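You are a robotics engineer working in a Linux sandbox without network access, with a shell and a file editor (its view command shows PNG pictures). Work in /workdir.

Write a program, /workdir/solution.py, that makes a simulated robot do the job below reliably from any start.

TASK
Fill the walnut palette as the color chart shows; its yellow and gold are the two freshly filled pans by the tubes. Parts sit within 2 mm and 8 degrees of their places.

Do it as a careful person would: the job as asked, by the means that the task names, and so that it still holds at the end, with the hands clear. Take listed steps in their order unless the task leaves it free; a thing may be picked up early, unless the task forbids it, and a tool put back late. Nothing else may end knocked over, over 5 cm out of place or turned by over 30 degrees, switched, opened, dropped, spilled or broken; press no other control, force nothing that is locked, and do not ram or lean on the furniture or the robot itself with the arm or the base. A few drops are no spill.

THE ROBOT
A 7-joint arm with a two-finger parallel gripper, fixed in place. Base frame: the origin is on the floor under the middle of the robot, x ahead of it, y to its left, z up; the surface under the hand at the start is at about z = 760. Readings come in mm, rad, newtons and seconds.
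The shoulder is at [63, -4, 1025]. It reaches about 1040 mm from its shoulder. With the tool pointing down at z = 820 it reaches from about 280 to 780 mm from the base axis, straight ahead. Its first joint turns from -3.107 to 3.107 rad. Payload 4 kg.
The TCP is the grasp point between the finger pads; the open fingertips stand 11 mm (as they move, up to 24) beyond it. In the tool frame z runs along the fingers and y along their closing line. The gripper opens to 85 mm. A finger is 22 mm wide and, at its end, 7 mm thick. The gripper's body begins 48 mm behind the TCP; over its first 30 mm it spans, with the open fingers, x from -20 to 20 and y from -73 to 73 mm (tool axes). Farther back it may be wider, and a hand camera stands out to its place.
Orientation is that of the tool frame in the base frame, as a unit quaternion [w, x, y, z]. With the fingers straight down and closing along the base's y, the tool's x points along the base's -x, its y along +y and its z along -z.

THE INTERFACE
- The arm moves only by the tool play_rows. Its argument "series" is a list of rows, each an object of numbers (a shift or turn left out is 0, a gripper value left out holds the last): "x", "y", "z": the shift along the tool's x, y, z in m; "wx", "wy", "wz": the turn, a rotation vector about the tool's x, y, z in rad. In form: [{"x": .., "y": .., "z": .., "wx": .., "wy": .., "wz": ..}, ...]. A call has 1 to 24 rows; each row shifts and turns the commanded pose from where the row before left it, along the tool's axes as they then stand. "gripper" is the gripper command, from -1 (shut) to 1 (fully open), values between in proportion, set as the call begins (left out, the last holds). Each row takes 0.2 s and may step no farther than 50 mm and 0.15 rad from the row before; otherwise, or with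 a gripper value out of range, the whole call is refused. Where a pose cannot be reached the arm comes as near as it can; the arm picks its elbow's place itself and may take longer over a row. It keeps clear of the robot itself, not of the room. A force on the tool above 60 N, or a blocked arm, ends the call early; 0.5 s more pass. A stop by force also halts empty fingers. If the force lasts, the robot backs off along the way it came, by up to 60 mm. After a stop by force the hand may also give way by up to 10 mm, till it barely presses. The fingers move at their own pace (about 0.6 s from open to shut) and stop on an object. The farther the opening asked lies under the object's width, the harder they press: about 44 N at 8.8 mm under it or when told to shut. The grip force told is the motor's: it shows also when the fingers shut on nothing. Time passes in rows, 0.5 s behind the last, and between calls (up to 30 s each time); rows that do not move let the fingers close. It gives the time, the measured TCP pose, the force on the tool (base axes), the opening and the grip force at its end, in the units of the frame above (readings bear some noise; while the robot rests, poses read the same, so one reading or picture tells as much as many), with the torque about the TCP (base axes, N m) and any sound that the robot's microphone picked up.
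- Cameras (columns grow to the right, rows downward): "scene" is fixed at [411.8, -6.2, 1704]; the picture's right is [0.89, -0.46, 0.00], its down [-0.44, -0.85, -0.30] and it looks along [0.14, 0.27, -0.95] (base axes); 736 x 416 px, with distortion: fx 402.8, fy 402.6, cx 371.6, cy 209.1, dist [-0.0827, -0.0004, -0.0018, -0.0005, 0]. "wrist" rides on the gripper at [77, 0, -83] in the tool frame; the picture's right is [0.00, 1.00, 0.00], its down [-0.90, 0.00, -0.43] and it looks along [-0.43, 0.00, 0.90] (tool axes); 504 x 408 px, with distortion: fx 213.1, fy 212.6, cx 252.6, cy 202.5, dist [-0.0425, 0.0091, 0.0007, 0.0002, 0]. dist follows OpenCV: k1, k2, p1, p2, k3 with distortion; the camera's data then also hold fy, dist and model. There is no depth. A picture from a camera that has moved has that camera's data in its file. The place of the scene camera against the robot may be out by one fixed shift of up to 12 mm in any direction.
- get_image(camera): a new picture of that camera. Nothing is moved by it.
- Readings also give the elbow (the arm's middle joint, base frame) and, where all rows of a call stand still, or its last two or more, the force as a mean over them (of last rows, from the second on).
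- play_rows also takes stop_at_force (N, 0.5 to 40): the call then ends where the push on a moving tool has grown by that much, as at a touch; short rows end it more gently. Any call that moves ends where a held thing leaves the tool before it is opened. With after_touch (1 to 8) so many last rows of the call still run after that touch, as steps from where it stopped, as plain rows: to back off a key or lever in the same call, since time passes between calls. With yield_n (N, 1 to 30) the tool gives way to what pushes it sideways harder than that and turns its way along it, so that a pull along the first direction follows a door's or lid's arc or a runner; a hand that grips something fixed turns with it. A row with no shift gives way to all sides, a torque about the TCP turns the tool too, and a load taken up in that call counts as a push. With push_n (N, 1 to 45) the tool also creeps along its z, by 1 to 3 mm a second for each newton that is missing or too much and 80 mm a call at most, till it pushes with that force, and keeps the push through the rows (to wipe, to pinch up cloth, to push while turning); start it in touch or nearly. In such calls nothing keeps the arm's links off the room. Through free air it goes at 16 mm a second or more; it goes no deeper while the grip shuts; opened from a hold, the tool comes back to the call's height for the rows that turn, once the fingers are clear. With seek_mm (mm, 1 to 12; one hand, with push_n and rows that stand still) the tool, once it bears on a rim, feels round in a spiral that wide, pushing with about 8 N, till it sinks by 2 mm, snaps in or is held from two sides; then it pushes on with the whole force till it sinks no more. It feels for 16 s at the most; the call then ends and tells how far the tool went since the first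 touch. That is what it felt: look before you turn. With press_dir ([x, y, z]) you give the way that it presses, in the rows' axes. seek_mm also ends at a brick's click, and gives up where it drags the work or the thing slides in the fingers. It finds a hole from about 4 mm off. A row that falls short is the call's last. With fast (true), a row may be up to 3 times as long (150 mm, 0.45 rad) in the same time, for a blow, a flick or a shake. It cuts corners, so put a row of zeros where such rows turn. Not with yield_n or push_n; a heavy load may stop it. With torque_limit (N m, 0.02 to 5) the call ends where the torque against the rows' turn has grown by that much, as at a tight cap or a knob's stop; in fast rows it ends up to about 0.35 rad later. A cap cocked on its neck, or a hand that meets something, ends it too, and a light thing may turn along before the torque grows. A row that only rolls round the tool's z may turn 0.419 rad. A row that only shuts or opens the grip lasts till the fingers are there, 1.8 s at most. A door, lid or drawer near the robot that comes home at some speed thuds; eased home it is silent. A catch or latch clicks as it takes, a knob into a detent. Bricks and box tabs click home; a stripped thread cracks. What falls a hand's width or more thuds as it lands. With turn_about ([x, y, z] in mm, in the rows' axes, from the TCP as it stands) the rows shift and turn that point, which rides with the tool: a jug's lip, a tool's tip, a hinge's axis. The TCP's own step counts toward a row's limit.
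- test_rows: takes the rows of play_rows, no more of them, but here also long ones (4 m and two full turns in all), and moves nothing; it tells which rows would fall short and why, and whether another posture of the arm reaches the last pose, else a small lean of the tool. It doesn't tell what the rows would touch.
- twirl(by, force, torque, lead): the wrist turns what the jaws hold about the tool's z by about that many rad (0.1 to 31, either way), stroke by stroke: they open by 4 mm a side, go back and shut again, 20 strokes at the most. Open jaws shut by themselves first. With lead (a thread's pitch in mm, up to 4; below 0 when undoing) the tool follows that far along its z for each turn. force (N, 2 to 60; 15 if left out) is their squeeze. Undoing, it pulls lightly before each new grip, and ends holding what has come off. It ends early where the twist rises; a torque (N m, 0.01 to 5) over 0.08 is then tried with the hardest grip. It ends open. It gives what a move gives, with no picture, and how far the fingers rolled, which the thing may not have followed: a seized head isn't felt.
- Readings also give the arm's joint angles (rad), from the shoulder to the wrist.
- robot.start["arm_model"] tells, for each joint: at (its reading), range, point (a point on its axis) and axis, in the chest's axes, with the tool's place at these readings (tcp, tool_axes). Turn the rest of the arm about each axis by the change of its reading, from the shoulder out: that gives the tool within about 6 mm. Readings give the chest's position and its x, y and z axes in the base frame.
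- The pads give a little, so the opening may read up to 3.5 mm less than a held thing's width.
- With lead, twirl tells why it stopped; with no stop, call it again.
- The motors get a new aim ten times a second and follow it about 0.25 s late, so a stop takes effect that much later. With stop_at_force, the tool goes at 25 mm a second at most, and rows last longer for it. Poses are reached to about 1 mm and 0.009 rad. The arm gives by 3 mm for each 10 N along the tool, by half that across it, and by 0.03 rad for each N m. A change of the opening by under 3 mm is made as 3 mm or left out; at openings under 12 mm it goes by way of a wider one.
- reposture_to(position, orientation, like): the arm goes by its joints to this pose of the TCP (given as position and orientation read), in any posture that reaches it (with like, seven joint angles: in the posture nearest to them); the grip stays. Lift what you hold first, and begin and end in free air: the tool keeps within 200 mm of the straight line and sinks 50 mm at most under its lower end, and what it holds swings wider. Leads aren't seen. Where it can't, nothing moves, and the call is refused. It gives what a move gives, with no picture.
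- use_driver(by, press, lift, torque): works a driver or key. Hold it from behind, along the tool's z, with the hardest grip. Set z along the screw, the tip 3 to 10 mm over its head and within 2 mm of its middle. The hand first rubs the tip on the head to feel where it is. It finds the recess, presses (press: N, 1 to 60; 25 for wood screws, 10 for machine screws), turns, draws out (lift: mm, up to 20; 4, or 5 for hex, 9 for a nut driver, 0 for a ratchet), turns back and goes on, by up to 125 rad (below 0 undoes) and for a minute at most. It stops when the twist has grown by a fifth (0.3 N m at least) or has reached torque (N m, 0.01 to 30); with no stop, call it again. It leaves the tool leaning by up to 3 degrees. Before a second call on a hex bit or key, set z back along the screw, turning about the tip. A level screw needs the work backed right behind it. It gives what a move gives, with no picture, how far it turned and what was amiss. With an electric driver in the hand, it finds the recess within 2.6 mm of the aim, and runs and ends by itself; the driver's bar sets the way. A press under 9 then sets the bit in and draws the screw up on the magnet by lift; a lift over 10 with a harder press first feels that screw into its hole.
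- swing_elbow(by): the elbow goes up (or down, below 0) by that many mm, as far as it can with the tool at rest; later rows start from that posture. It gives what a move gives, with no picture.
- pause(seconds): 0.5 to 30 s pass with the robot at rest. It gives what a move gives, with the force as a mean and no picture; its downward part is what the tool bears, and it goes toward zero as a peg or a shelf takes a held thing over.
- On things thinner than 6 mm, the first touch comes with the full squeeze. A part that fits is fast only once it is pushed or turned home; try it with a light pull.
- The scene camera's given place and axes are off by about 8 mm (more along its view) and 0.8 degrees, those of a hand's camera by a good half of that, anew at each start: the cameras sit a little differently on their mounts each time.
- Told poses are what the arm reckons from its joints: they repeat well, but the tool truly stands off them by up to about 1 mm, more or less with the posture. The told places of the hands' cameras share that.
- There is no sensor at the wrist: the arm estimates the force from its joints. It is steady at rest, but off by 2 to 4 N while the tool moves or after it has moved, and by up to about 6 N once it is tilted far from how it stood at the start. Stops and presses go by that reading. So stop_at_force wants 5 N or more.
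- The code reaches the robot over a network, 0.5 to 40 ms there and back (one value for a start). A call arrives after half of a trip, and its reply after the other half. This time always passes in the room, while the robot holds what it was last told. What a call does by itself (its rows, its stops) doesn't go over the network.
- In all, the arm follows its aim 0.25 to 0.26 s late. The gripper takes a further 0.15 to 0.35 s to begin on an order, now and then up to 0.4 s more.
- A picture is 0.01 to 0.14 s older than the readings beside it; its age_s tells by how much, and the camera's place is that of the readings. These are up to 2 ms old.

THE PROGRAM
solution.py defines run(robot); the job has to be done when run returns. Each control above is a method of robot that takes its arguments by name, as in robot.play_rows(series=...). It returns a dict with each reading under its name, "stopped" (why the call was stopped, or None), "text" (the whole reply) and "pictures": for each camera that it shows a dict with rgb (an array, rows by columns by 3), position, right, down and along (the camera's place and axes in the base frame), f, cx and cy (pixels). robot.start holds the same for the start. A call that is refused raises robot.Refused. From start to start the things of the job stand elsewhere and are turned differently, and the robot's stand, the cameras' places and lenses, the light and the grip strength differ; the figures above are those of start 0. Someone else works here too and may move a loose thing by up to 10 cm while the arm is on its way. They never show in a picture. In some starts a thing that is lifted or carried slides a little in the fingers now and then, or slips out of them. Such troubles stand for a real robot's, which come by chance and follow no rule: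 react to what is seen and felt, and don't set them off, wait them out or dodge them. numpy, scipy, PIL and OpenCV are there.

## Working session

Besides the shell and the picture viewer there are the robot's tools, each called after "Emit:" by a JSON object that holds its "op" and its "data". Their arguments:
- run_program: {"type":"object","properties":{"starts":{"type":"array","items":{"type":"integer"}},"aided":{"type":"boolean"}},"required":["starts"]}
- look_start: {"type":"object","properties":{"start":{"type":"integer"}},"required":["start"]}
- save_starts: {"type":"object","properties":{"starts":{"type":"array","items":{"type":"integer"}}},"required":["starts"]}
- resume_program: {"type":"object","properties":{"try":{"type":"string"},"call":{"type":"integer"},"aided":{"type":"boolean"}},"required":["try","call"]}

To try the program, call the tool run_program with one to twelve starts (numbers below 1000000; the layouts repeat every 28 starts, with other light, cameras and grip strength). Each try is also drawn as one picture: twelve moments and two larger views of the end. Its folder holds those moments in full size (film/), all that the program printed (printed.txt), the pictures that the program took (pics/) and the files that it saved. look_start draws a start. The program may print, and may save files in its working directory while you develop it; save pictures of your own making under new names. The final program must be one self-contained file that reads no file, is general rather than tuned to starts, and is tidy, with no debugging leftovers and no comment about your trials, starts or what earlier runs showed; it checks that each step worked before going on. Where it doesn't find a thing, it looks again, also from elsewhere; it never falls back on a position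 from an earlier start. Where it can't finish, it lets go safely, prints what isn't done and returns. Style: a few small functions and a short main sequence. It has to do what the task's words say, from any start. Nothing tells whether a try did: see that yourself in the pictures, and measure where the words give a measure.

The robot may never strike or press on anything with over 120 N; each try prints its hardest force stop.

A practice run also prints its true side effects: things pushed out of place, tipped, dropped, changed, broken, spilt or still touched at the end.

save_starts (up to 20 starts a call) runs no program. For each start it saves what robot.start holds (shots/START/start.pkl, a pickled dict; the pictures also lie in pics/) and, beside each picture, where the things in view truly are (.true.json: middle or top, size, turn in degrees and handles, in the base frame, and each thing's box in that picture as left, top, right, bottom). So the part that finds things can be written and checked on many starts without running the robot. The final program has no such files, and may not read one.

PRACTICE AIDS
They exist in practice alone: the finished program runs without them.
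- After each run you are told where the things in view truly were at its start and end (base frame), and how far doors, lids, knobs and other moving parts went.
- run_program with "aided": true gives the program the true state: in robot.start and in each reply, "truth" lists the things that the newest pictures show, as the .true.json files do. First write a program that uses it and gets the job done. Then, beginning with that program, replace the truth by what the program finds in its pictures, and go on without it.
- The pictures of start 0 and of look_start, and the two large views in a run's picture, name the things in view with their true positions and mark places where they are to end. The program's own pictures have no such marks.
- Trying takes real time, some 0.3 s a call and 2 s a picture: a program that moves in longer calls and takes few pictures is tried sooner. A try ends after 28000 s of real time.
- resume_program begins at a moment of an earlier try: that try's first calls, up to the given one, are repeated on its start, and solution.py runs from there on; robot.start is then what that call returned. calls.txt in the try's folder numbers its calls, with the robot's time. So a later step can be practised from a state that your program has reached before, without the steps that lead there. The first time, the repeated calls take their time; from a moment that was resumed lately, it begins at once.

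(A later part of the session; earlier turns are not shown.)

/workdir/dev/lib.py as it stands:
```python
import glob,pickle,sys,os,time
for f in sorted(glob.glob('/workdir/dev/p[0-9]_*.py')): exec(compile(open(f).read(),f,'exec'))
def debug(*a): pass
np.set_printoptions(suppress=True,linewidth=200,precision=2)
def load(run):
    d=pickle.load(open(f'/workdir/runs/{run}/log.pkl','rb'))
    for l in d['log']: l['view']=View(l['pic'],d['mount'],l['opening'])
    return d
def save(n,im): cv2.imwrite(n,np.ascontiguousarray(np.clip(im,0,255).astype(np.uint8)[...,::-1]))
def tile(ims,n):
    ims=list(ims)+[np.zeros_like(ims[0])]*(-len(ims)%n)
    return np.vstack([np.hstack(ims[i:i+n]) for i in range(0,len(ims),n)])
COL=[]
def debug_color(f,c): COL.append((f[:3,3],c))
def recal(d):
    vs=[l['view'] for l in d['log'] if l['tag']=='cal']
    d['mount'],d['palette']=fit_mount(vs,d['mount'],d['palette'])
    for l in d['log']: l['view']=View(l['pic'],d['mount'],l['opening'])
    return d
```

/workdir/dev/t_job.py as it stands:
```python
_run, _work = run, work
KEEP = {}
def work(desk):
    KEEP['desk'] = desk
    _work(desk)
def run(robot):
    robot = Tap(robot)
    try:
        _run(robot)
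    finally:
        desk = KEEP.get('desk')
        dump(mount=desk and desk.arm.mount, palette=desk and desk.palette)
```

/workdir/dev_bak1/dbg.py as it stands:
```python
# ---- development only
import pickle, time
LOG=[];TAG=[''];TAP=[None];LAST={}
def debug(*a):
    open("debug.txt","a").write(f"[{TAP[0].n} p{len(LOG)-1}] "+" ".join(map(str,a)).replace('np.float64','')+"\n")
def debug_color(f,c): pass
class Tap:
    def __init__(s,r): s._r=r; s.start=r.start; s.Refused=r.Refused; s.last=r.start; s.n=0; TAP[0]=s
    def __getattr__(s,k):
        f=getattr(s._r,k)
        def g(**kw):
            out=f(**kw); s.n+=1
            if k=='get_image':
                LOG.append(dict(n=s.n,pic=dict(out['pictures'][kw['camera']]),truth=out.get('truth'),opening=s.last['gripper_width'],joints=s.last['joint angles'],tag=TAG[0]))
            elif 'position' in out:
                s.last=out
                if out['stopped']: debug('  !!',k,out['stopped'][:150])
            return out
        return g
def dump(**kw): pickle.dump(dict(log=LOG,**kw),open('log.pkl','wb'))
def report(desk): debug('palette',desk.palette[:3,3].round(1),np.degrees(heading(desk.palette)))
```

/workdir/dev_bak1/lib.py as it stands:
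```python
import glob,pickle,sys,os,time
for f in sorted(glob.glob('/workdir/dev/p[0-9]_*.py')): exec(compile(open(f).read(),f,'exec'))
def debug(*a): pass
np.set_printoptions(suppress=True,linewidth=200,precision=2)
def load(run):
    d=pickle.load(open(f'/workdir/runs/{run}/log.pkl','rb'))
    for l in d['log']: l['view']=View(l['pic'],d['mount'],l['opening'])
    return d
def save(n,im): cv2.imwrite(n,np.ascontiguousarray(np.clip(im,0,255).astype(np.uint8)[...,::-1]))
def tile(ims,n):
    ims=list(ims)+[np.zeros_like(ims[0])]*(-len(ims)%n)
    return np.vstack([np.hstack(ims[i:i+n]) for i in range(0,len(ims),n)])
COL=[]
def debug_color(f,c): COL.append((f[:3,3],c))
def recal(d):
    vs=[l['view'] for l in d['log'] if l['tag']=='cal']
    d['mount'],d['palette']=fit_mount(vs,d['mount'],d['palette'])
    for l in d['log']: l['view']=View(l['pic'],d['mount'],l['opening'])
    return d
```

```bash
cd /workdir/dev; wc -l p*.py dbg.py t_job.py lib.py; cat p1_base.py
```

```text
  334 p1_base.py
  251 p2_palette.py
  194 p3_parts.py
  494 p4_job.py
   45 p5_main.py
   38 dbg.py
   12 t_job.py
   19 lib.py
 1387 total
"""Fill the walnut watercolor palette as its color chart shows.

Lengths are in mm, poses are 4 x 4 matrices. A hand pose has the tool's axes
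and its origin between the tips of the nearly shut fingers.
"""
from collections import namedtuple

import cv2
import numpy as np
from scipy.ndimage import gaussian_filter1d
from scipy.optimize import least_squares
from scipy.spatial.transform import Rotation

UP = np.array([0.0, 0.0, 1.0])

# The robot.
TIP = 23.7                        # fingertips beyond the TCP
WRIST = 333.0                     # wrist centre behind the fingertips
SHOULDER = np.array([60.0, 0.0, 1025.0])
WRIST_RANGE = (262.0, 726.0)      # usable distances from shoulder to wrist centre
FULL_OPENING = 85.0
FINGER_WIDTH, FINGER_THICKNESS = 22.0, 7.0

# The desk and the palette. The palette's frame lies in the middle of its top,
# x to the chart's right and y to the chart's top.
NOMINAL_DESK = 760.0
MAT_THICKNESS = 6.0
PALETTE_SIZE = (245.2, 111.0, 16.0)
RECESS_DEPTH, BEVEL, POCKET_PLAY, PITCH = 5.0, 1.0, 1.2, 22.0
WELL_CENTRE, WELL_RADIUS = (93.5, 18.0), 19.7
GROOVE_CENTRE, GROOVE_SIZE = (-16.0, -40.8), (172.4, 10.6)

# The parts. A part's frame lies in the middle of its top, with the axes that
# the palette has once the part is in its place.
HALF, WHOLE, RIM = (16.0, 19.0, 10.0), (19.0, 30.0, 10.0), 1.2
DISH = (42.0, 42.0, 17.0)
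BRUSH = (168.0, 9.0, 9.0)
HANDLE_END, FERRULE_END = 39.0, 60.5

# The chart, row by row from the left.
Pocket = namedtuple("Pocket", "centre size")
POCKETS = {
    name: Pocket((x + PITCH * k, y), size)
    for names, x, y, size in (
        ("yellow gold scarlet rose violet cobalt olive slate", -101.0, 38.0, HALF),
        ("lemon orange crimson prussian turquoise emerald chestnut black", -101.0, -2.2, WHOLE),
        ("buff mint", 83.8, -29.8, HALF))
    for k, name in enumerate(names.split())}

WET = ("yellow", "gold")

# The paints' colors, as a share of the white of the pan's rim.
PAINTS = {
    "yellow": (1.01, 0.56, 0.06), "gold": (0.18, 0.09, 0.08), "scarlet": (0.88, 0.20, 0.19),
    "rose": (0.97, 0.54, 0.75), "violet": (0.45, 0.23, 0.62), "cobalt": (0.24, 0.49, 0.87),
    "olive": (0.56, 0.69, 0.22), "slate": (0.59, 0.63, 0.68), "lemon": (1.06, 0.99, 0.21),
    "orange": (1.02, 0.55, 0.23), "crimson": (0.79, 0.17, 0.22), "prussian": (0.20, 0.30, 0.70),
    "turquoise": (0.22, 0.71, 0.72), "emerald": (0.25, 0.56, 0.30), "chestnut": (0.63, 0.35, 0.23),
    "black": (0.18, 0.18, 0.19), "buff": (0.98, 0.90, 0.70), "mint": (0.44, 0.89, 0.81),
    "empty": (0.24, 0.23, 0.23)}


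class Trouble(Exception):
    """A step did not work out."""


class Lost(Trouble):
    """A thing is not found."""


# ---------------------------------------------------------------- geometry

def pose(position=(0, 0, 0), turn=(0, 0, 0)):
    result = np.eye(4)
    result[:3, :3] = Rotation.from_rotvec(turn).as_matrix()
    result[:3, 3] = position
    return result


def shifted(frame, by):
    return pose(by) @ frame


def apply(frame, points):
    return np.asarray(points, float) @ frame[:3, :3].T + frame[:3, 3]


def inverse(frame):
    return np.linalg.inv(frame)


def apart(a, b):
    """The level distance between two poses."""
    return np.linalg.norm(a[:2, 3] - b[:2, 3])


def turn_of(frame):
    return Rotation.from_matrix(frame[:3, :3]).as_rotvec()


def heading(frame):
    return np.arctan2(frame[1, 0], frame[0, 0])


def tilt(frame):
    return np.arccos(min(abs(frame[2, 2]), 1))


def wrap(angle, period=2 * np.pi):
    return (angle + period / 2) % period - period / 2


def unit(vectors):
    return vectors / np.maximum(np.linalg.norm(vectors, axis=-1, keepdims=True), 1e-9)


def turn_between(a, b):
    return unit(np.cross(a, b)) * np.arccos(np.clip(a @ b, -1, 1))


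def azimuth(position):
    return np.arctan2(position[1] - SHOULDER[1], position[0] - SHOULDER[0])


def hand_pose(position, yaw, lean=(0, 0, 0)):
    """Fingers down but for the lean, with the camera's side toward yaw."""
    return pose(position, lean) @ pose(turn=yaw * UP) @ pose(turn=(np.pi, 0, 0))


def yaw_and_lean(hand):
    """The yaw is counted so that the last joint stays inside its range."""
    lean = turn_between(-UP, hand[:3, 2])
    outward = azimuth(hand[:3, 3])
    return outward + wrap(heading(pose(turn=-lean) @ hand) - outward), lean


def twist(hand):
    """How far the last joint stands from the middle of its range."""
    return abs(yaw_and_lean(hand)[0] - azimuth(hand[:3, 3]))


def within_reach(hand):
    """The hand pose, leant about the fingertips just enough to be reached."""
    for _ in range(20):
        wrist = apply(hand, (0, 0, -WRIST)) - SHOULDER
        span = np.linalg.norm(wrist)
        excess = span - np.clip(span, *WRIST_RANGE)
        if abs(excess) < 0.1:
            break
        tips = hand[:3, 3]
        hand = pose(tips, unit(np.cross(wrist, UP)) * excess / WRIST) @ shifted(hand, -tips)
    return hand


def path(start, goal, step):
    """Reachable hand poses along the straight line, one for each row."""
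    (yaw0, lean0), (yaw1, lean1) = yaw_and_lean(start), yaw_and_lean(goal)
    shift = goal[:3, 3] - start[:3, 3]
    turn = abs(yaw1 - yaw0) + np.linalg.norm(lean1 - lean0)
    count = int(max(np.linalg.norm(shift) / step, turn / 0.12)) + 1
    return [within_reach(hand_pose(start[:3, 3] + k * shift, yaw0 + k * (yaw1 - yaw0),
                                   lean0 + k * (lean1 - lean0)))
            for k in np.arange(1, count + 1) / count]


# ---------------------------------------------------------------- camera

NOMINAL_MOUNT = (pose((77.0, 0.0, -82.3 - TIP), (0, np.radians(-25.5), 0))
                 @ pose(turn=np.pi / 2 * UP))


class View:
    """A picture; one of the wrist camera comes with that camera's mount and the grip's opening."""

    def __init__(self, picture, mount=NOMINAL_MOUNT, opening=None):
        self.rgb = picture["rgb"].astype(np.float32)
        self.focal = np.array([picture["f"], picture["fy"]])
        self.centre = np.array([picture["cx"], picture["cy"]])
        self.dist = np.array(picture["dist"], float)
        axes = np.transpose([picture["right"], picture["down"], picture["along"]])
        told = pose(picture["position"], Rotation.from_matrix(axes).as_rotvec())
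        self.hand = told @ inverse(NOMINAL_MOUNT)
        self.camera = self.hand @ mount
        self.opening = opening

    def pixels(self, points, camera=None):
        local = apply(inverse(self.camera if camera is None else camera), points)
        flat = np.clip(local[..., :2] / np.maximum(local[..., 2:], 1.0), -2, 2)
        x, y = flat[..., 0], flat[..., 1]
        k1, k2, p1, p2, k3 = self.dist
        r2 = x * x + y * y
        gain = 1 + r2 * (k1 + r2 * (k2 + r2 * k3))
        bent = np.stack([x * gain + 2 * p1 * x * y + p2 * (r2 + 2 * x * x),
                         y * gain + 2 * p2 * x * y + p1 * (r2 + 2 * y * y)], -1)
        return bent * self.focal + self.centre

    def on_plane(self, pixels, z):
        flat = ((np.asarray(pixels, float) - self.centre) / self.focal).reshape(-1, 1, 2)
        flat = cv2.undistortPoints(flat, np.eye(3), self.dist).reshape(-1, 2)
        rays = np.c_[flat, np.ones(len(flat))] @ self.camera[:3, :3].T
        eye = self.camera[:3, 3]
        return eye + rays * (z - eye[2]) / np.minimum(rays[:, 2:], -1e-3)

    def shows(self, pixels):
        """Which pixels lie in the picture and clear of the gripper."""
        height, width = self.rgb.shape[:2]
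        inside = np.all((pixels > 1) & (pixels < (width - 2, height - 2)), axis=-1)
        if self.opening is None:
            return inside
        x, y = np.moveaxis((pixels - self.centre) / self.focal, -1, 0)
        between = (abs(x) < self.opening / 250 - 0.04) & (y < 0.55)
        return inside & ((y < 0.04 + self.opening / 1100) | between)

    def sample(self, pixels, image=None):
        grid = pixels.reshape(len(pixels), -1, 2).astype(np.float32)
        image = self.rgb if image is None else image
        values = cv2.remap(image, grid, None, cv2.INTER_CUBIC, borderMode=cv2.BORDER_REPLICATE)
        return values.reshape(pixels.shape[:-1] + image.shape[2:])

    def top_view(self, frame, xs, ys):
        """The colors on a grid in the frame's plane, and which of them are seen."""
        x, y = np.meshgrid(xs, ys)
        pixels = self.pixels(apply(frame, np.stack([x, y, 0 * x], -1)))
        return self.sample(pixels), self.shows(pixels)


# ---------------------------------------------------------------- arm

class Arm:
    """Moves the hand and takes its pictures."""

    def __init__(self, robot):
        self.robot = robot
        self.mount = NOMINAL_MOUNT
        self.offsets = []             # the hand by the camera's data, less the hand as read
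        self.reading = robot.start
        self.aim = self.read_pose()

    def read_pose(self):
        w, x, y, z = self.reading["orientation"]
        turn = Rotation.from_quat([x, y, z, w]).as_rotvec()
        return pose(self.reading["position"], turn) @ pose(TIP * UP)

    @property
    def offset(self):
        return np.mean(self.offsets[-4:], axis=0) if self.offsets else np.zeros(3)

    @property
    def hand(self):
        return shifted(self.read_pose(), self.offset)

    @property
    def opening(self):
        return self.reading["gripper_width"]

    def look(self):
        picture = self.robot.get_image(camera="wrist")["pictures"]["wrist"]
        view = View(picture, self.mount, self.opening)
        self.offsets.append(view.hand[:3, 3] - self.read_pose()[:3, 3])
        return view

    def look_from_above(self):
        return View(self.robot.get_image(camera="scene")["pictures"]["scene"])

    def rows_to(self, goal, step):
        rows = []
        for hand in path(self.aim, shifted(goal, -self.offset), step):
            change = pose(TIP * UP) @ inverse(self.aim) @ hand @ pose(-TIP * UP)
            parts = int(max(np.linalg.norm(change[:3, 3]) / 49,
                            np.linalg.norm(turn_of(change)) / 0.149)) + 1
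            row = np.r_[change[:3, 3] / 1000, turn_of(change)] / parts
            rows += [dict(zip(("x", "y", "z", "wx", "wy", "wz"), map(float, row)))] * parts
            self.aim = (self.aim @ np.linalg.matrix_power(
                pose(-TIP * UP) @ pose(row[:3] * 1000, row[3:]) @ pose(TIP * UP), parts))
        return rows

    def play(self, rows, **options):
        """Plays the rows; tells whether they ran to their end. The next rows mend what is missed."""
        for first in range(0, len(rows), 24):
            self.reading = self.robot.play_rows(series=rows[first:first + 24], **options)
            if self.reading["stopped"]:
                break
        reached = self.read_pose()
        miss = inverse(self.aim) @ reached
        self.aim[:3, 3] = reached[:3, 3]
        if np.linalg.norm(turn_of(miss)) > 0.03:
            self.aim = reached
        return not self.reading["stopped"] and np.linalg.norm(miss[:3, 3]) < 6

    def move(self, *goals, opening=None, step=40, exact=True):
        rows = [row for goal in goals for row in self.rows_to(goal, step)]
        options = {} if opening is None else {"gripper": 2 * opening / FULL_OPENING - 1}
        if not self.play(rows + [{"x": 0.0}], **options) and (exact or self.reading["stopped"]):
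            raise Trouble(f"a move fell short ({self.reading['stopped'] or 'out of reach'})")

    def look_from(self, hand, opening=None):
        self.move(hand, opening=opening, exact=False)
        return self.look()

    def feel(self, goal, forces=(5, 9), step=1.5):
        """Moves slowly till it touches, heeding a light touch only if a firmer one confirms it.

        Tells how far above the goal the hand has stopped.
        """
        for force in forces:
            free = self.play(self.rows_to(goal, step), stop_at_force=force)
            short = self.hand[2, 3] - goal[2, 3]
            if free or short < 0.8:
                break
        return short

    def set_opening(self, opening):
        self.play([{"x": 0.0}] * 2, gripper=2 * opening / FULL_OPENING - 1)

    def take_posture(self):
        """Brings the elbow up and the last joint to the middle of its range."""
        outward = azimuth(self.aim[:3, 3])
        tips = SHOULDER + 400 * np.array([np.cos(outward), np.sin(outward), 0])
        goal = hand_pose(tips, outward)
        x, y, z, w = Rotation.from_rotvec(turn_of(goal)).as_quat()
        try:
            self.reading = self.robot.reposture_to(
                position=list(tips + TIP * UP), orientation=[w, x, y, z],
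                like=[outward, 0.3, 0.0, 1.5, 0.0, 1.35, 0.0])
        except self.robot.Refused:
            self.reading = self.robot.swing_elbow(by=300)
        self.aim = self.read_pose()


def camera_over(position, yaw):
    """The upright hand pose that puts the camera at this position."""
    return hand_pose(position, yaw) @ pose(-NOMINAL_MOUNT[:3, 3])
```

```bash
cd /workdir/dev; cat p2_palette.py
```

```text
# ---------------------------------------------------------------- fitting outlines

Outline = namedtuple("Outline", "points normals")
Edges = namedtuple("Edges", "points pixels across")
PROFILE_STEP = 0.15


def rectangle(centre, size, spacing, z=0.0):
    """Points along the sides of a rectangle, with their outward normals."""
    points, normals = [], []
    for axis in (0, 1):
        count = max(2, int(size[1 - axis] / spacing))
        along = np.linspace(-0.5, 0.5, count + 2)[1:-1] * size[1 - axis]
        for side in (-1, 1):
            normal = side * np.eye(3)[axis]
            middle = np.r_[centre, z] + normal * size[axis] / 2
            points += [middle + t * np.eye(3)[1 - axis] for t in along]
            normals += [normal] * count
    return Outline(np.array(points), np.array(normals))


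def circle(centre, radius, count, z=0.0):
    angles = np.arange(count) * 2 * np.pi / count
    normals = np.c_[np.cos(angles), np.sin(angles), np.zeros(count)]
    return Outline(np.r_[centre, z] + radius * normals, normals)


def joined(parts):
    return type(parts[0])(*map(np.concatenate, zip(*parts)))


def subset(part, keep):
    return type(part)(*(values[keep] for values in part))


def find_edges(view, camera, frame, outline, image, reach, ridge=False):
    """Looks across the outline for the steepest outward rise, or the brightest ridge."""
    across = np.arange(-reach - 2, reach + 2, PROFILE_STEP)
    tangents = np.cross(UP, outline.normals)
    grid = (outline.points[:, None, None] + outline.normals[:, None, None] * across[:, None, None]
            + tangents[:, None, None] * np.linspace(-1.6, 1.6, 5)[:, None])
    pixels = view.pixels(apply(frame, grid), camera)
    profiles = view.sample(pixels, image).mean(axis=2)
    response = gaussian_filter1d(-profiles if ridge else profiles, 0.45 / PROFILE_STEP,
                                 order=1 + ridge, mode="nearest")
    best = np.where(abs(across) <= reach, response, -np.inf).argmax(axis=1)
    rows = np.arange(len(best))
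    along = unit(pixels[rows, best, -1] - pixels[rows, best, 0])
    edges = Edges(outline.points, pixels[rows, best, 2], along[:, ::-1] * (1, -1))
    return subset(edges, view.shows(pixels).all(axis=(1, 2)))


def fit_outline(views, place, match, spread, reaches):
    """Finds the change, of about the given spread, that lays an outline on its edges.

    place(change, view) gives the poses of the camera and of the thing, and
    match(view, camera, frame, reach) the edges near the thing's outline.
    Also returns by how many pixels each edge is missed.
    """
    def misses(change):
        parts = []
        for view, edges in zip(views, found):
            camera, frame = place(change, view)
            gaps = view.pixels(apply(frame, edges.points), camera) - edges.pixels
            parts.append((gaps * edges.across).sum(axis=1))
        return np.concatenate(parts)

    change, spread = np.zeros(len(spread)), np.array(spread, float)
    for reach in reaches:
        found = [match(view, *place(change, view), reach) for view in views]
        change = least_squares(lambda c: np.r_[misses(c) / max(0.35, reach / 3), c / spread],
                               change, loss="soft_l1", x_scale=spread, max_nfev=12).x
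    return change, abs(misses(change))


def agreement(misses, limit=0.8):
    """The share of the edges that lie on the fitted outline."""
    return np.mean(misses < limit) if len(misses) else 0.0


def slid(frame, change):
    return frame @ pose((change[0], change[1], 0), change[2] * UP)


def beyond(points, size):
    """How far points lie outside a rectangle about the origin."""
    return (abs(points[..., :2]) - np.divide(size[:2], 2)).max(axis=-1)


def best_placing(view, middle, cell, cells, maps, weights):
    """Slides and turns a pattern over a level grid; gives its best score and its frame there.

    maps(rgb, seen) gives some features of the picture, and weights(points)
    for each of them what it counts at these points of the pattern.
    """
    grid = np.arange(-cells, cells + 1) * cell
    features = [np.float32(feature) for feature in maps(*view.top_view(middle, grid, grid))]
    x, y = np.meshgrid(*[np.arange(-48, 49) * cell] * 2)
    best = (-np.inf, None)
    for yaw in np.radians(np.arange(0, 360, 3)):
        points = apply(pose(turn=-yaw * UP), np.stack([x, y, 0 * x], -1))
        score = sum(cv2.filter2D(feature, -1, weight)
                    for feature, weight in zip(features, weights(points)))
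        row, column = np.unravel_index(score.argmax(), score.shape)
        if score.max() > best[0]:
            best = (score.max(), middle @ pose((grid[column], grid[row], 0), yaw * UP))
    return best


def mean_over(region):
    return region / region.sum()


def brownness(rgb):
    red, green, blue = np.moveaxis(rgb, -1, 0)
    return np.clip(((red - blue) / (red + green + blue + 20) - 0.08) / 0.1, 0, 1) * (red > green)


def tealness(rgb):
    red, green, blue = np.moveaxis(rgb, -1, 0)
    return np.clip(((np.minimum(green, blue) - red) / (red + green + 20) - 0.08) / 0.15, 0, 1)


def whiteness(rgb):
    return rgb.min(axis=-1)


# ---------------------------------------------------------------- the palette

BORDER = rectangle((0, 0), PALETTE_SIZE, 7, -BEVEL)
RECESSES = {name: rectangle(pocket.centre, np.add(pocket.size, POCKET_PLAY), 8, -BEVEL)
            for name, pocket in POCKETS.items()}
RECESSES["dish"] = circle(WELL_CENTRE, WELL_RADIUS, 16, -BEVEL)
RECESSES["brush"] = rectangle(GROOVE_CENTRE, GROOVE_SIZE, 10, -BEVEL)


def palette_matcher(filled):
    """Matches the palette's border and, from near, its empty recesses and its pans' rims."""
    empty = [outline for name, outline in RECESSES.items() if name not in filled]
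    rims = [rectangle(frame[:2, 3], np.subtract(POCKETS[name].size, RIM), 8, frame[2, 3])
            for name, frame in filled.items() if name in POCKETS and frame is not None]

    def match(view, camera, frame, reach):
        eye = apply(inverse(frame), camera[:3, 3])
        facing = ((eye - BORDER.points) * BORDER.normals).sum(axis=1) > -2
        foot = BORDER.points - np.outer(facing, (PALETTE_SIZE[2] - BEVEL) * UP)
        red, blue = view.rgb[..., 0].copy(), view.rgb[..., 2]
        if reach >= 3:
            return find_edges(view, camera, frame, Outline(foot, BORDER.normals), blue - red, reach)
        parts = [find_edges(view, camera, frame, subset(BORDER, ~facing), blue - red, reach)]
        if empty:
            parts.append(find_edges(view, camera, frame, joined(empty), red, reach))
        if rims:
            parts.append(find_edges(view, camera, frame, joined(rims), whiteness(view.rgb),
                                    reach, ridge=True))
        return joined(parts)
    return match


def fit_palette(view, guess, filled, spread, reaches):
    """The palette's pose near the guess, and the share of its edges that agree."""
    def place(change, view):
        return view.camera, slid(guess, change) @ pose(change[3] * UP, (*change[4:], 0))

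    change, misses = fit_outline([view], place, palette_matcher(filled),
                                 spread * np.array([1, 1, 0.01, 0.3, 0.002, 0.002]), reaches)
    return slid(guess, change), agreement(misses)


def spot_palette(view, z):
    """The likeliest place of a walnut board of the palette's size, either way round."""
    def maps(rgb, seen):
        return brownness(rgb) * seen, np.where(seen, brownness(rgb), 0.3)

    def weights(points):
        outside = beyond(points, PALETTE_SIZE)
        return mean_over(outside < 0), -2 * mean_over((outside > 4) & (outside < 20))

    return best_placing(view, pose((400, 0, z)), 4.0, 160, maps, weights)


def row_yaw(palette):
    """The yaw along the palette's rows that twists the wrist least."""
    outward = azimuth(palette[:3, 3])
    return outward + wrap(heading(palette) - outward, np.pi)


def overviews(arm, z, near):
    """Pictures of the desk from high up, first near a given place if there is one."""
    spots = [] if near is None else [near[:2] + 50 * unit(near[:2] - SHOULDER[:2])]
    spots += [SHOULDER[:2] + 560 * np.array([np.cos(angle), np.sin(angle)])
              for angle in np.radians((35, 5, -25, 60))]
    if near is None:
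        yield View(arm.robot.start["pictures"]["scene"])
    for spot in spots:
        yield arm.look_from(camera_over(np.r_[spot, z + 330], azimuth(spot)), FULL_OPENING)
        yield arm.look_from_above()


def find_palette(arm, z, filled, near=None):
    for overview in overviews(arm, z, near):
        score, guess = spot_palette(overview, z)
        if score < 0.45:
            continue
        for _ in range(2):
            view = arm.look_from(camera_over(apply(guess, (0, 0, 210)), row_yaw(guess))
                                 @ pose((60, 0, 0)), FULL_OPENING)
            _, guess = spot_palette(view, z)
            fits = [fit_palette(view, slid(guess, (0, 0, turn)), filled, 10, (12, 5, 2, 1.5))
                    for turn in (0, np.pi)]
            palette, share = max(fits, key=lambda fit: fit[1])
            debug("palette", score, [f[1] for f in fits])
            if share > 0.7:
                return palette
    raise Trouble("the walnut palette is not to be seen")


def fit_mount(views, mount, palette):
    """Fits the camera's place on the hand and the palette's place to several views."""
    def place(change, view):
        return view.hand @ mount @ pose(change[3:6], change[6:]), slid(palette, change)

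    change, misses = fit_outline(views, place, palette_matcher({}),
                                 [8, 8, 0.03] + [6] * 3 + [0.015] * 3, (14, 6, 2, 1.2, 1))
    debug("mount", np.round(change, 4), agreement(misses), np.median(misses))
    if agreement(misses) < 0.75:
        raise Trouble("the views of the palette disagree")
    return mount @ pose(change[3:6], change[6:]), slid(palette, change)


def calibrate(arm, palette):
    """Views the palette from opposite sides and feels its height; returns its pose."""
    along = row_yaw(palette)
    across = along - np.sign(along - azimuth(palette[:3, 3])) * np.pi / 2
    views = [arm.look_from(camera_over(apply(palette, (0, 0, 140)), yaw) @ pose((ahead, 0, 0)))
             for yaw, ahead in ((along, 90), (along, -30), (across, 20),
                                (2 * across - along, 90), (2 * across - along, -30))]
    arm.mount, palette = fit_mount(views, arm.mount, palette)
    bare = hand_pose(apply(palette, (0, -27, 0)), 2 * across - along)
    arm.move(shifted(bare, 30 * UP), opening=4)
    arm.move(shifted(bare, 15 * UP))
    short = arm.feel(shifted(bare, -12 * UP), forces=(5, 5), step=2.0)
    rise = (short - 12) * UP
    arm.move(shifted(bare, rise + 30 * UP))
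    debug("rise", rise)
    if short < 1.5:
        raise Trouble("the palette's top is not to be felt")
    arm.mount, palette = fit_mount(views, pose(-rise) @ arm.mount, shifted(palette, rise))
    return palette
```

```bash
cd /workdir/dev; cat p3_parts.py
```

```text
# ---------------------------------------------------------------- seeing the parts

# shade(rgb) is the image in which the outline shows, sharp to so many pixels. spread
# is how far a first guess may be off, grip the fingertips' place in the part and
# seat the part's place in the palette.
Part = namedtuple("Part", "size outline shade sharp spread grip seat")
Sighting = namedtuple("Sighting", "name frame doubt")


def seat(centre, size):
    return pose((*centre, size[2] - RECESS_DEPTH))


def handle_outline():
    """The sides of the brush's handle, its butt and its step to the ferrule."""
    butt, radius = -BRUSH[0] / 2, BRUSH[1] / 2
    sides = rectangle((-15, 0), (100, BRUSH[1]), 8, -radius)
    ends = Outline(np.array([(butt, 0, -radius), (HANDLE_END, 0, 0)] * 4),
                   np.array([(-1.0, 0, 0), (1.0, 0, 0)] * 4))
    return joined([subset(sides, sides.normals[:, 1] != 0), ends])


def darkness(rgb):
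    return -whiteness(rgb)


# A wet pan is held high, so that it reaches the floor of its pocket before it is let go.
PARTS = {name: Part(size, rectangle((0, 0), np.subtract(size, RIM), 2.5), whiteness, 0.8,
                    (2, 2, 5, 0.4, 0.4, 0.15), (0, 0, -4.3 if name in WET else -6.0),
                    seat(centre, size))
         for name, (centre, size) in POCKETS.items()}
PARTS["brush"] = Part(BRUSH, handle_outline(), lambda rgb: np.minimum(rgb[..., 0] - rgb[..., 1], 0),
                      1.4, (4, 2, 5, 0.001, 0.05, 0.05), (-12, 0, -7.0), seat(GROOVE_CENTRE, BRUSH))
PARTS["dish"] = Part(DISH, circle((0, 0), DISH[0] / 2, 40), darkness, 1.0,
                     (2, 2, 5, 0.3, 0.3, 0.001), (0, 0, -11.0), seat(WELL_CENTRE, DISH))
JOB = tuple(PARTS)

# A fallen pan shows as a white box. It lies with its paint toward its x, or down.
Fallen = namedtuple("Fallen", "pan posture")
PARTS.update({Fallen(pan, posture): Part(box, rectangle((0, 0), box, 2.5), darkness, 1.4,
                                         (2, 2, 5, 0.15, 0.15, 0.15), (0, 0, -depth), None)
              for pan in (HALF, WHOLE)
              for posture, box, depth in (("side", (pan[2], pan[1], pan[0]), 7),
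                                          ("end", (pan[2], pan[0], pan[1]), 7), ("face", pan, 4.2))})
FALLEN = tuple(name for name in PARTS if name not in JOB)


def fit_part(views, name, guess, spread, reaches):
    """The part's frame near the guess, and by how much its edges are missed (1 is just a hit)."""
    part = PARTS[name]

    def place(change, view):
        return view.camera, guess @ pose(change[:3], change[3:])

    def match(view, camera, frame, reach):
        return find_edges(view, camera, frame, part.outline, part.shade(view.rgb), reach,
                          ridge=name in POCKETS)

    change, misses = fit_outline(views, place, match, spread, reaches)
    return place(change, views[0])[1], misses / part.sharp


def measure(views, name, guess):
    """The part's frame from two views; a half pan may be guessed a quarter turn off."""
    turns = (0, np.pi / 2) if PARTS[name].size == HALF else (0,)
    fits = [fit_part(views, name, slid(guess, (0, 0, turn)), PARTS[name].spread,
                     (5, 4, 2.5, 1.5, 1.5 * PARTS[name].sharp)) for turn in turns]
    frame, misses = min(fits, key=lambda fit: np.minimum(fit[1], 1).sum() / (len(fit[1]) + 1e-9))
    debug("measure", name, frame[:3, 3].round(1), np.degrees(tilt(frame)).round(1), round(agreement(misses, 1), 2), len(misses))
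    if agreement(misses, 1) < 0.75:
        raise Trouble("its outline is not clear")
    return frame


def white_masks(view):
    """What is white, from bright to dim and then against its surroundings, at double size."""
    white = cv2.resize(whiteness(view.rgb), None, fx=2, fy=2, interpolation=cv2.INTER_CUBIC)
    white = cv2.GaussianBlur(white, (0, 0), 0.8)
    for level in np.geomspace(230, 25, 36):
        yield np.uint8(white > level)
    for blur in (12, 5):
        around = cv2.GaussianBlur(white, (0, 0), blur)
        for factor in (1.3, 1.15, 1.05):
            yield np.uint8(white > factor * around + 2)


def white_shapes(view, ground):
    """Outlines of white at the height of a pan's rim: is it a hole, its frame, size and fill."""
    for mask in white_masks(view):
        contours, tree = cv2.findContours(mask, cv2.RETR_CCOMP, cv2.CHAIN_APPROX_SIMPLE)
        for k, contour in enumerate(contours):
            pixels = contour[:, 0] / 2 - 0.25
            if 150 < cv2.contourArea(contour) < 40000 and view.shows(pixels).all():
                z = ground(view, pixels.mean(axis=0)) + HALF[2]
                border = np.float32(view.on_plane(pixels, z)[:, :2])
                centre, size, angle = cv2.minAreaRect(border)
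                frame = pose((*centre, z), np.radians(angle + 90 * (size[0] > size[1])) * UP)
                fill = cv2.contourArea(border) / np.prod(size)
                yield tree[0, k, 3] >= 0, frame, np.sort(size), fill


def rim_and_paint(view, frame, size):
    """Colors on lines outward across a patch's border, its rim's color, and its own against that."""
    border = rectangle((0, 0), size, 2)
    across = border.points[:, None] + border.normals[:, None] * np.arange(-1, 3.6, 0.5)[:, None]
    colors = view.sample(view.pixels(apply(frame, across)))
    rim = np.median(colors[np.arange(len(colors)), whiteness(colors)[:, :6].argmax(axis=1)], axis=0)
    inside = view.top_view(frame, *np.outer(size - 4, np.linspace(-0.5, 0.5, 9)))[0]
    return colors, rim, inside / np.maximum(rim, 1)


def paint_doubts(view, frame, size):
    """For each paint, how unlike a pan of it this patch is; none if it has no white rim."""
    colors, rim, paint = rim_and_paint(view, frame, size)
    white = whiteness(colors)
    if (rim.min() < 0.65 * rim.max()
            or np.median(white[:, -1] / (white[:, :6].max(axis=1) + 1)) > 0.75):
        return {}
    color = np.median(paint[whiteness(paint) <= np.median(whiteness(paint))], axis=0)
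    uneven = np.median(abs(paint - color).mean(axis=2))
    doubts = {}
    for name, wanted in PAINTS.items():
        gap = color - wanted
        inner = np.subtract((POCKETS[name].size if name in POCKETS else HALF)[:2], RIM)
        doubts[name] = np.linalg.norm(np.r_[(gap - gap.mean()) / (0.012 + 0.06 * np.ptp(wanted)),
                                            gap.mean() / 0.09, uneven / 0.07,
                                            (size - inner) / (2.5, 1.8)])
    return doubts


def solids(view, frame, size, fill):
    """The dish and the fallen pans that a white patch, found at a rim's height, may be."""
    for name in ("dish",) if fill < np.pi / 4 + 0.06 else FALLEN:
        box = PARTS[name].size
        top = view.on_plane(view.pixels(frame[:3, 3]), frame[2, 3] - HALF[2] + box[2])[0]
        nearer = (view.camera[2, 3] - top[2]) / (view.camera[2, 3] - frame[2, 3])
        gap = abs(size * nearer - box[:2])
        if name == "dish" and gap.max() < 7:
            yield Sighting(name, pose(top), gap.sum())
        elif gap.max() < 2.5:
            _, rim, face = rim_and_paint(view, frame, size - 2)
            if rim.min() > 0.65 * rim.max() and np.median(whiteness(face)) > 0.85:
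                yield Sighting(name, pose(top, turn_of(frame)), 5 + gap.sum())


def spot_parts(view, ground):
    """Sightings of the pans and the dish; ground(view, pixel) is the height they stand on."""
    sightings, taken = [], []
    for hole, frame, size, fill in white_shapes(view, ground):
        if hole and 8 < size[0] < 23 and 12 < size[1] < 36 and fill > 0.68:
            if all(np.linalg.norm(frame[:3, 3] - centre) > 5 for centre in taken):
                doubts = paint_doubts(view, frame, size)
                taken += [frame[:3, 3]] * bool(doubts)
                sightings += [Sighting(name, frame, doubt) for name, doubt in doubts.items()
                              if doubt < min(5, min(doubts.values()) + 0.7)]
        elif not hole and fill > np.pi / 4 - 0.06:
            sightings += solids(view, frame, size, fill)
    return sightings


def paint_toward_x(view, name, fallen, frame):
    """The frame of a fallen pan, turned by what the view shows of one of its broad faces."""
    if apply(inverse(frame), view.camera[:3, 3])[0] < 0:
        frame = slid(frame, (0, 0, np.pi))
    if fallen.posture == "face":
        return frame
    thickness, length, height = PARTS[fallen].size
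    face = frame @ pose((thickness / 2, 0, -height / 2), (0, np.pi / 2, 0))
    color = np.median(rim_and_paint(view, face, np.array([height, length]) - RIM)[2], axis=(0, 1))
    painted = np.linalg.norm(color - PAINTS[name]) < np.linalg.norm(color - 1)
    debug("face", color.round(2), painted)
    return frame if painted else slid(frame, (0, 0, np.pi))


def spot_brush(view, middle):
    """Sightings of the brush, by its teal handle, plain ferrule and brown bristles."""
    def maps(rgb, seen):
        return tealness(rgb) * seen, brownness(rgb) * seen, ~seen

    def weights(points):
        x, side = points[..., 0], abs(points[..., 1])
        handle, ferrule = (x > -80) & (x < HANDLE_END), (x > HANDLE_END) & (x < FERRULE_END)
        bristles = (x > FERRULE_END) & (x < 76)
        core, flank = side < 3, (side > 7) & (side < 11)
        plain = mean_over(ferrule & core)
        return (mean_over(handle & core) - 0.6 * mean_over(handle & flank) - 0.5 * plain,
                0.5 * (mean_over(bristles & core) - 0.6 * mean_over(bristles & flank) - plain),
                -mean_over((ferrule | bristles) & core))

    score, frame = best_placing(view, middle, 2.0, 160, maps, weights)
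    debug("brush", score, frame[:3, 3].round(), np.degrees(heading(frame)))
    return [Sighting("brush", frame, 2 - score)] if score > 0.6 else []
```

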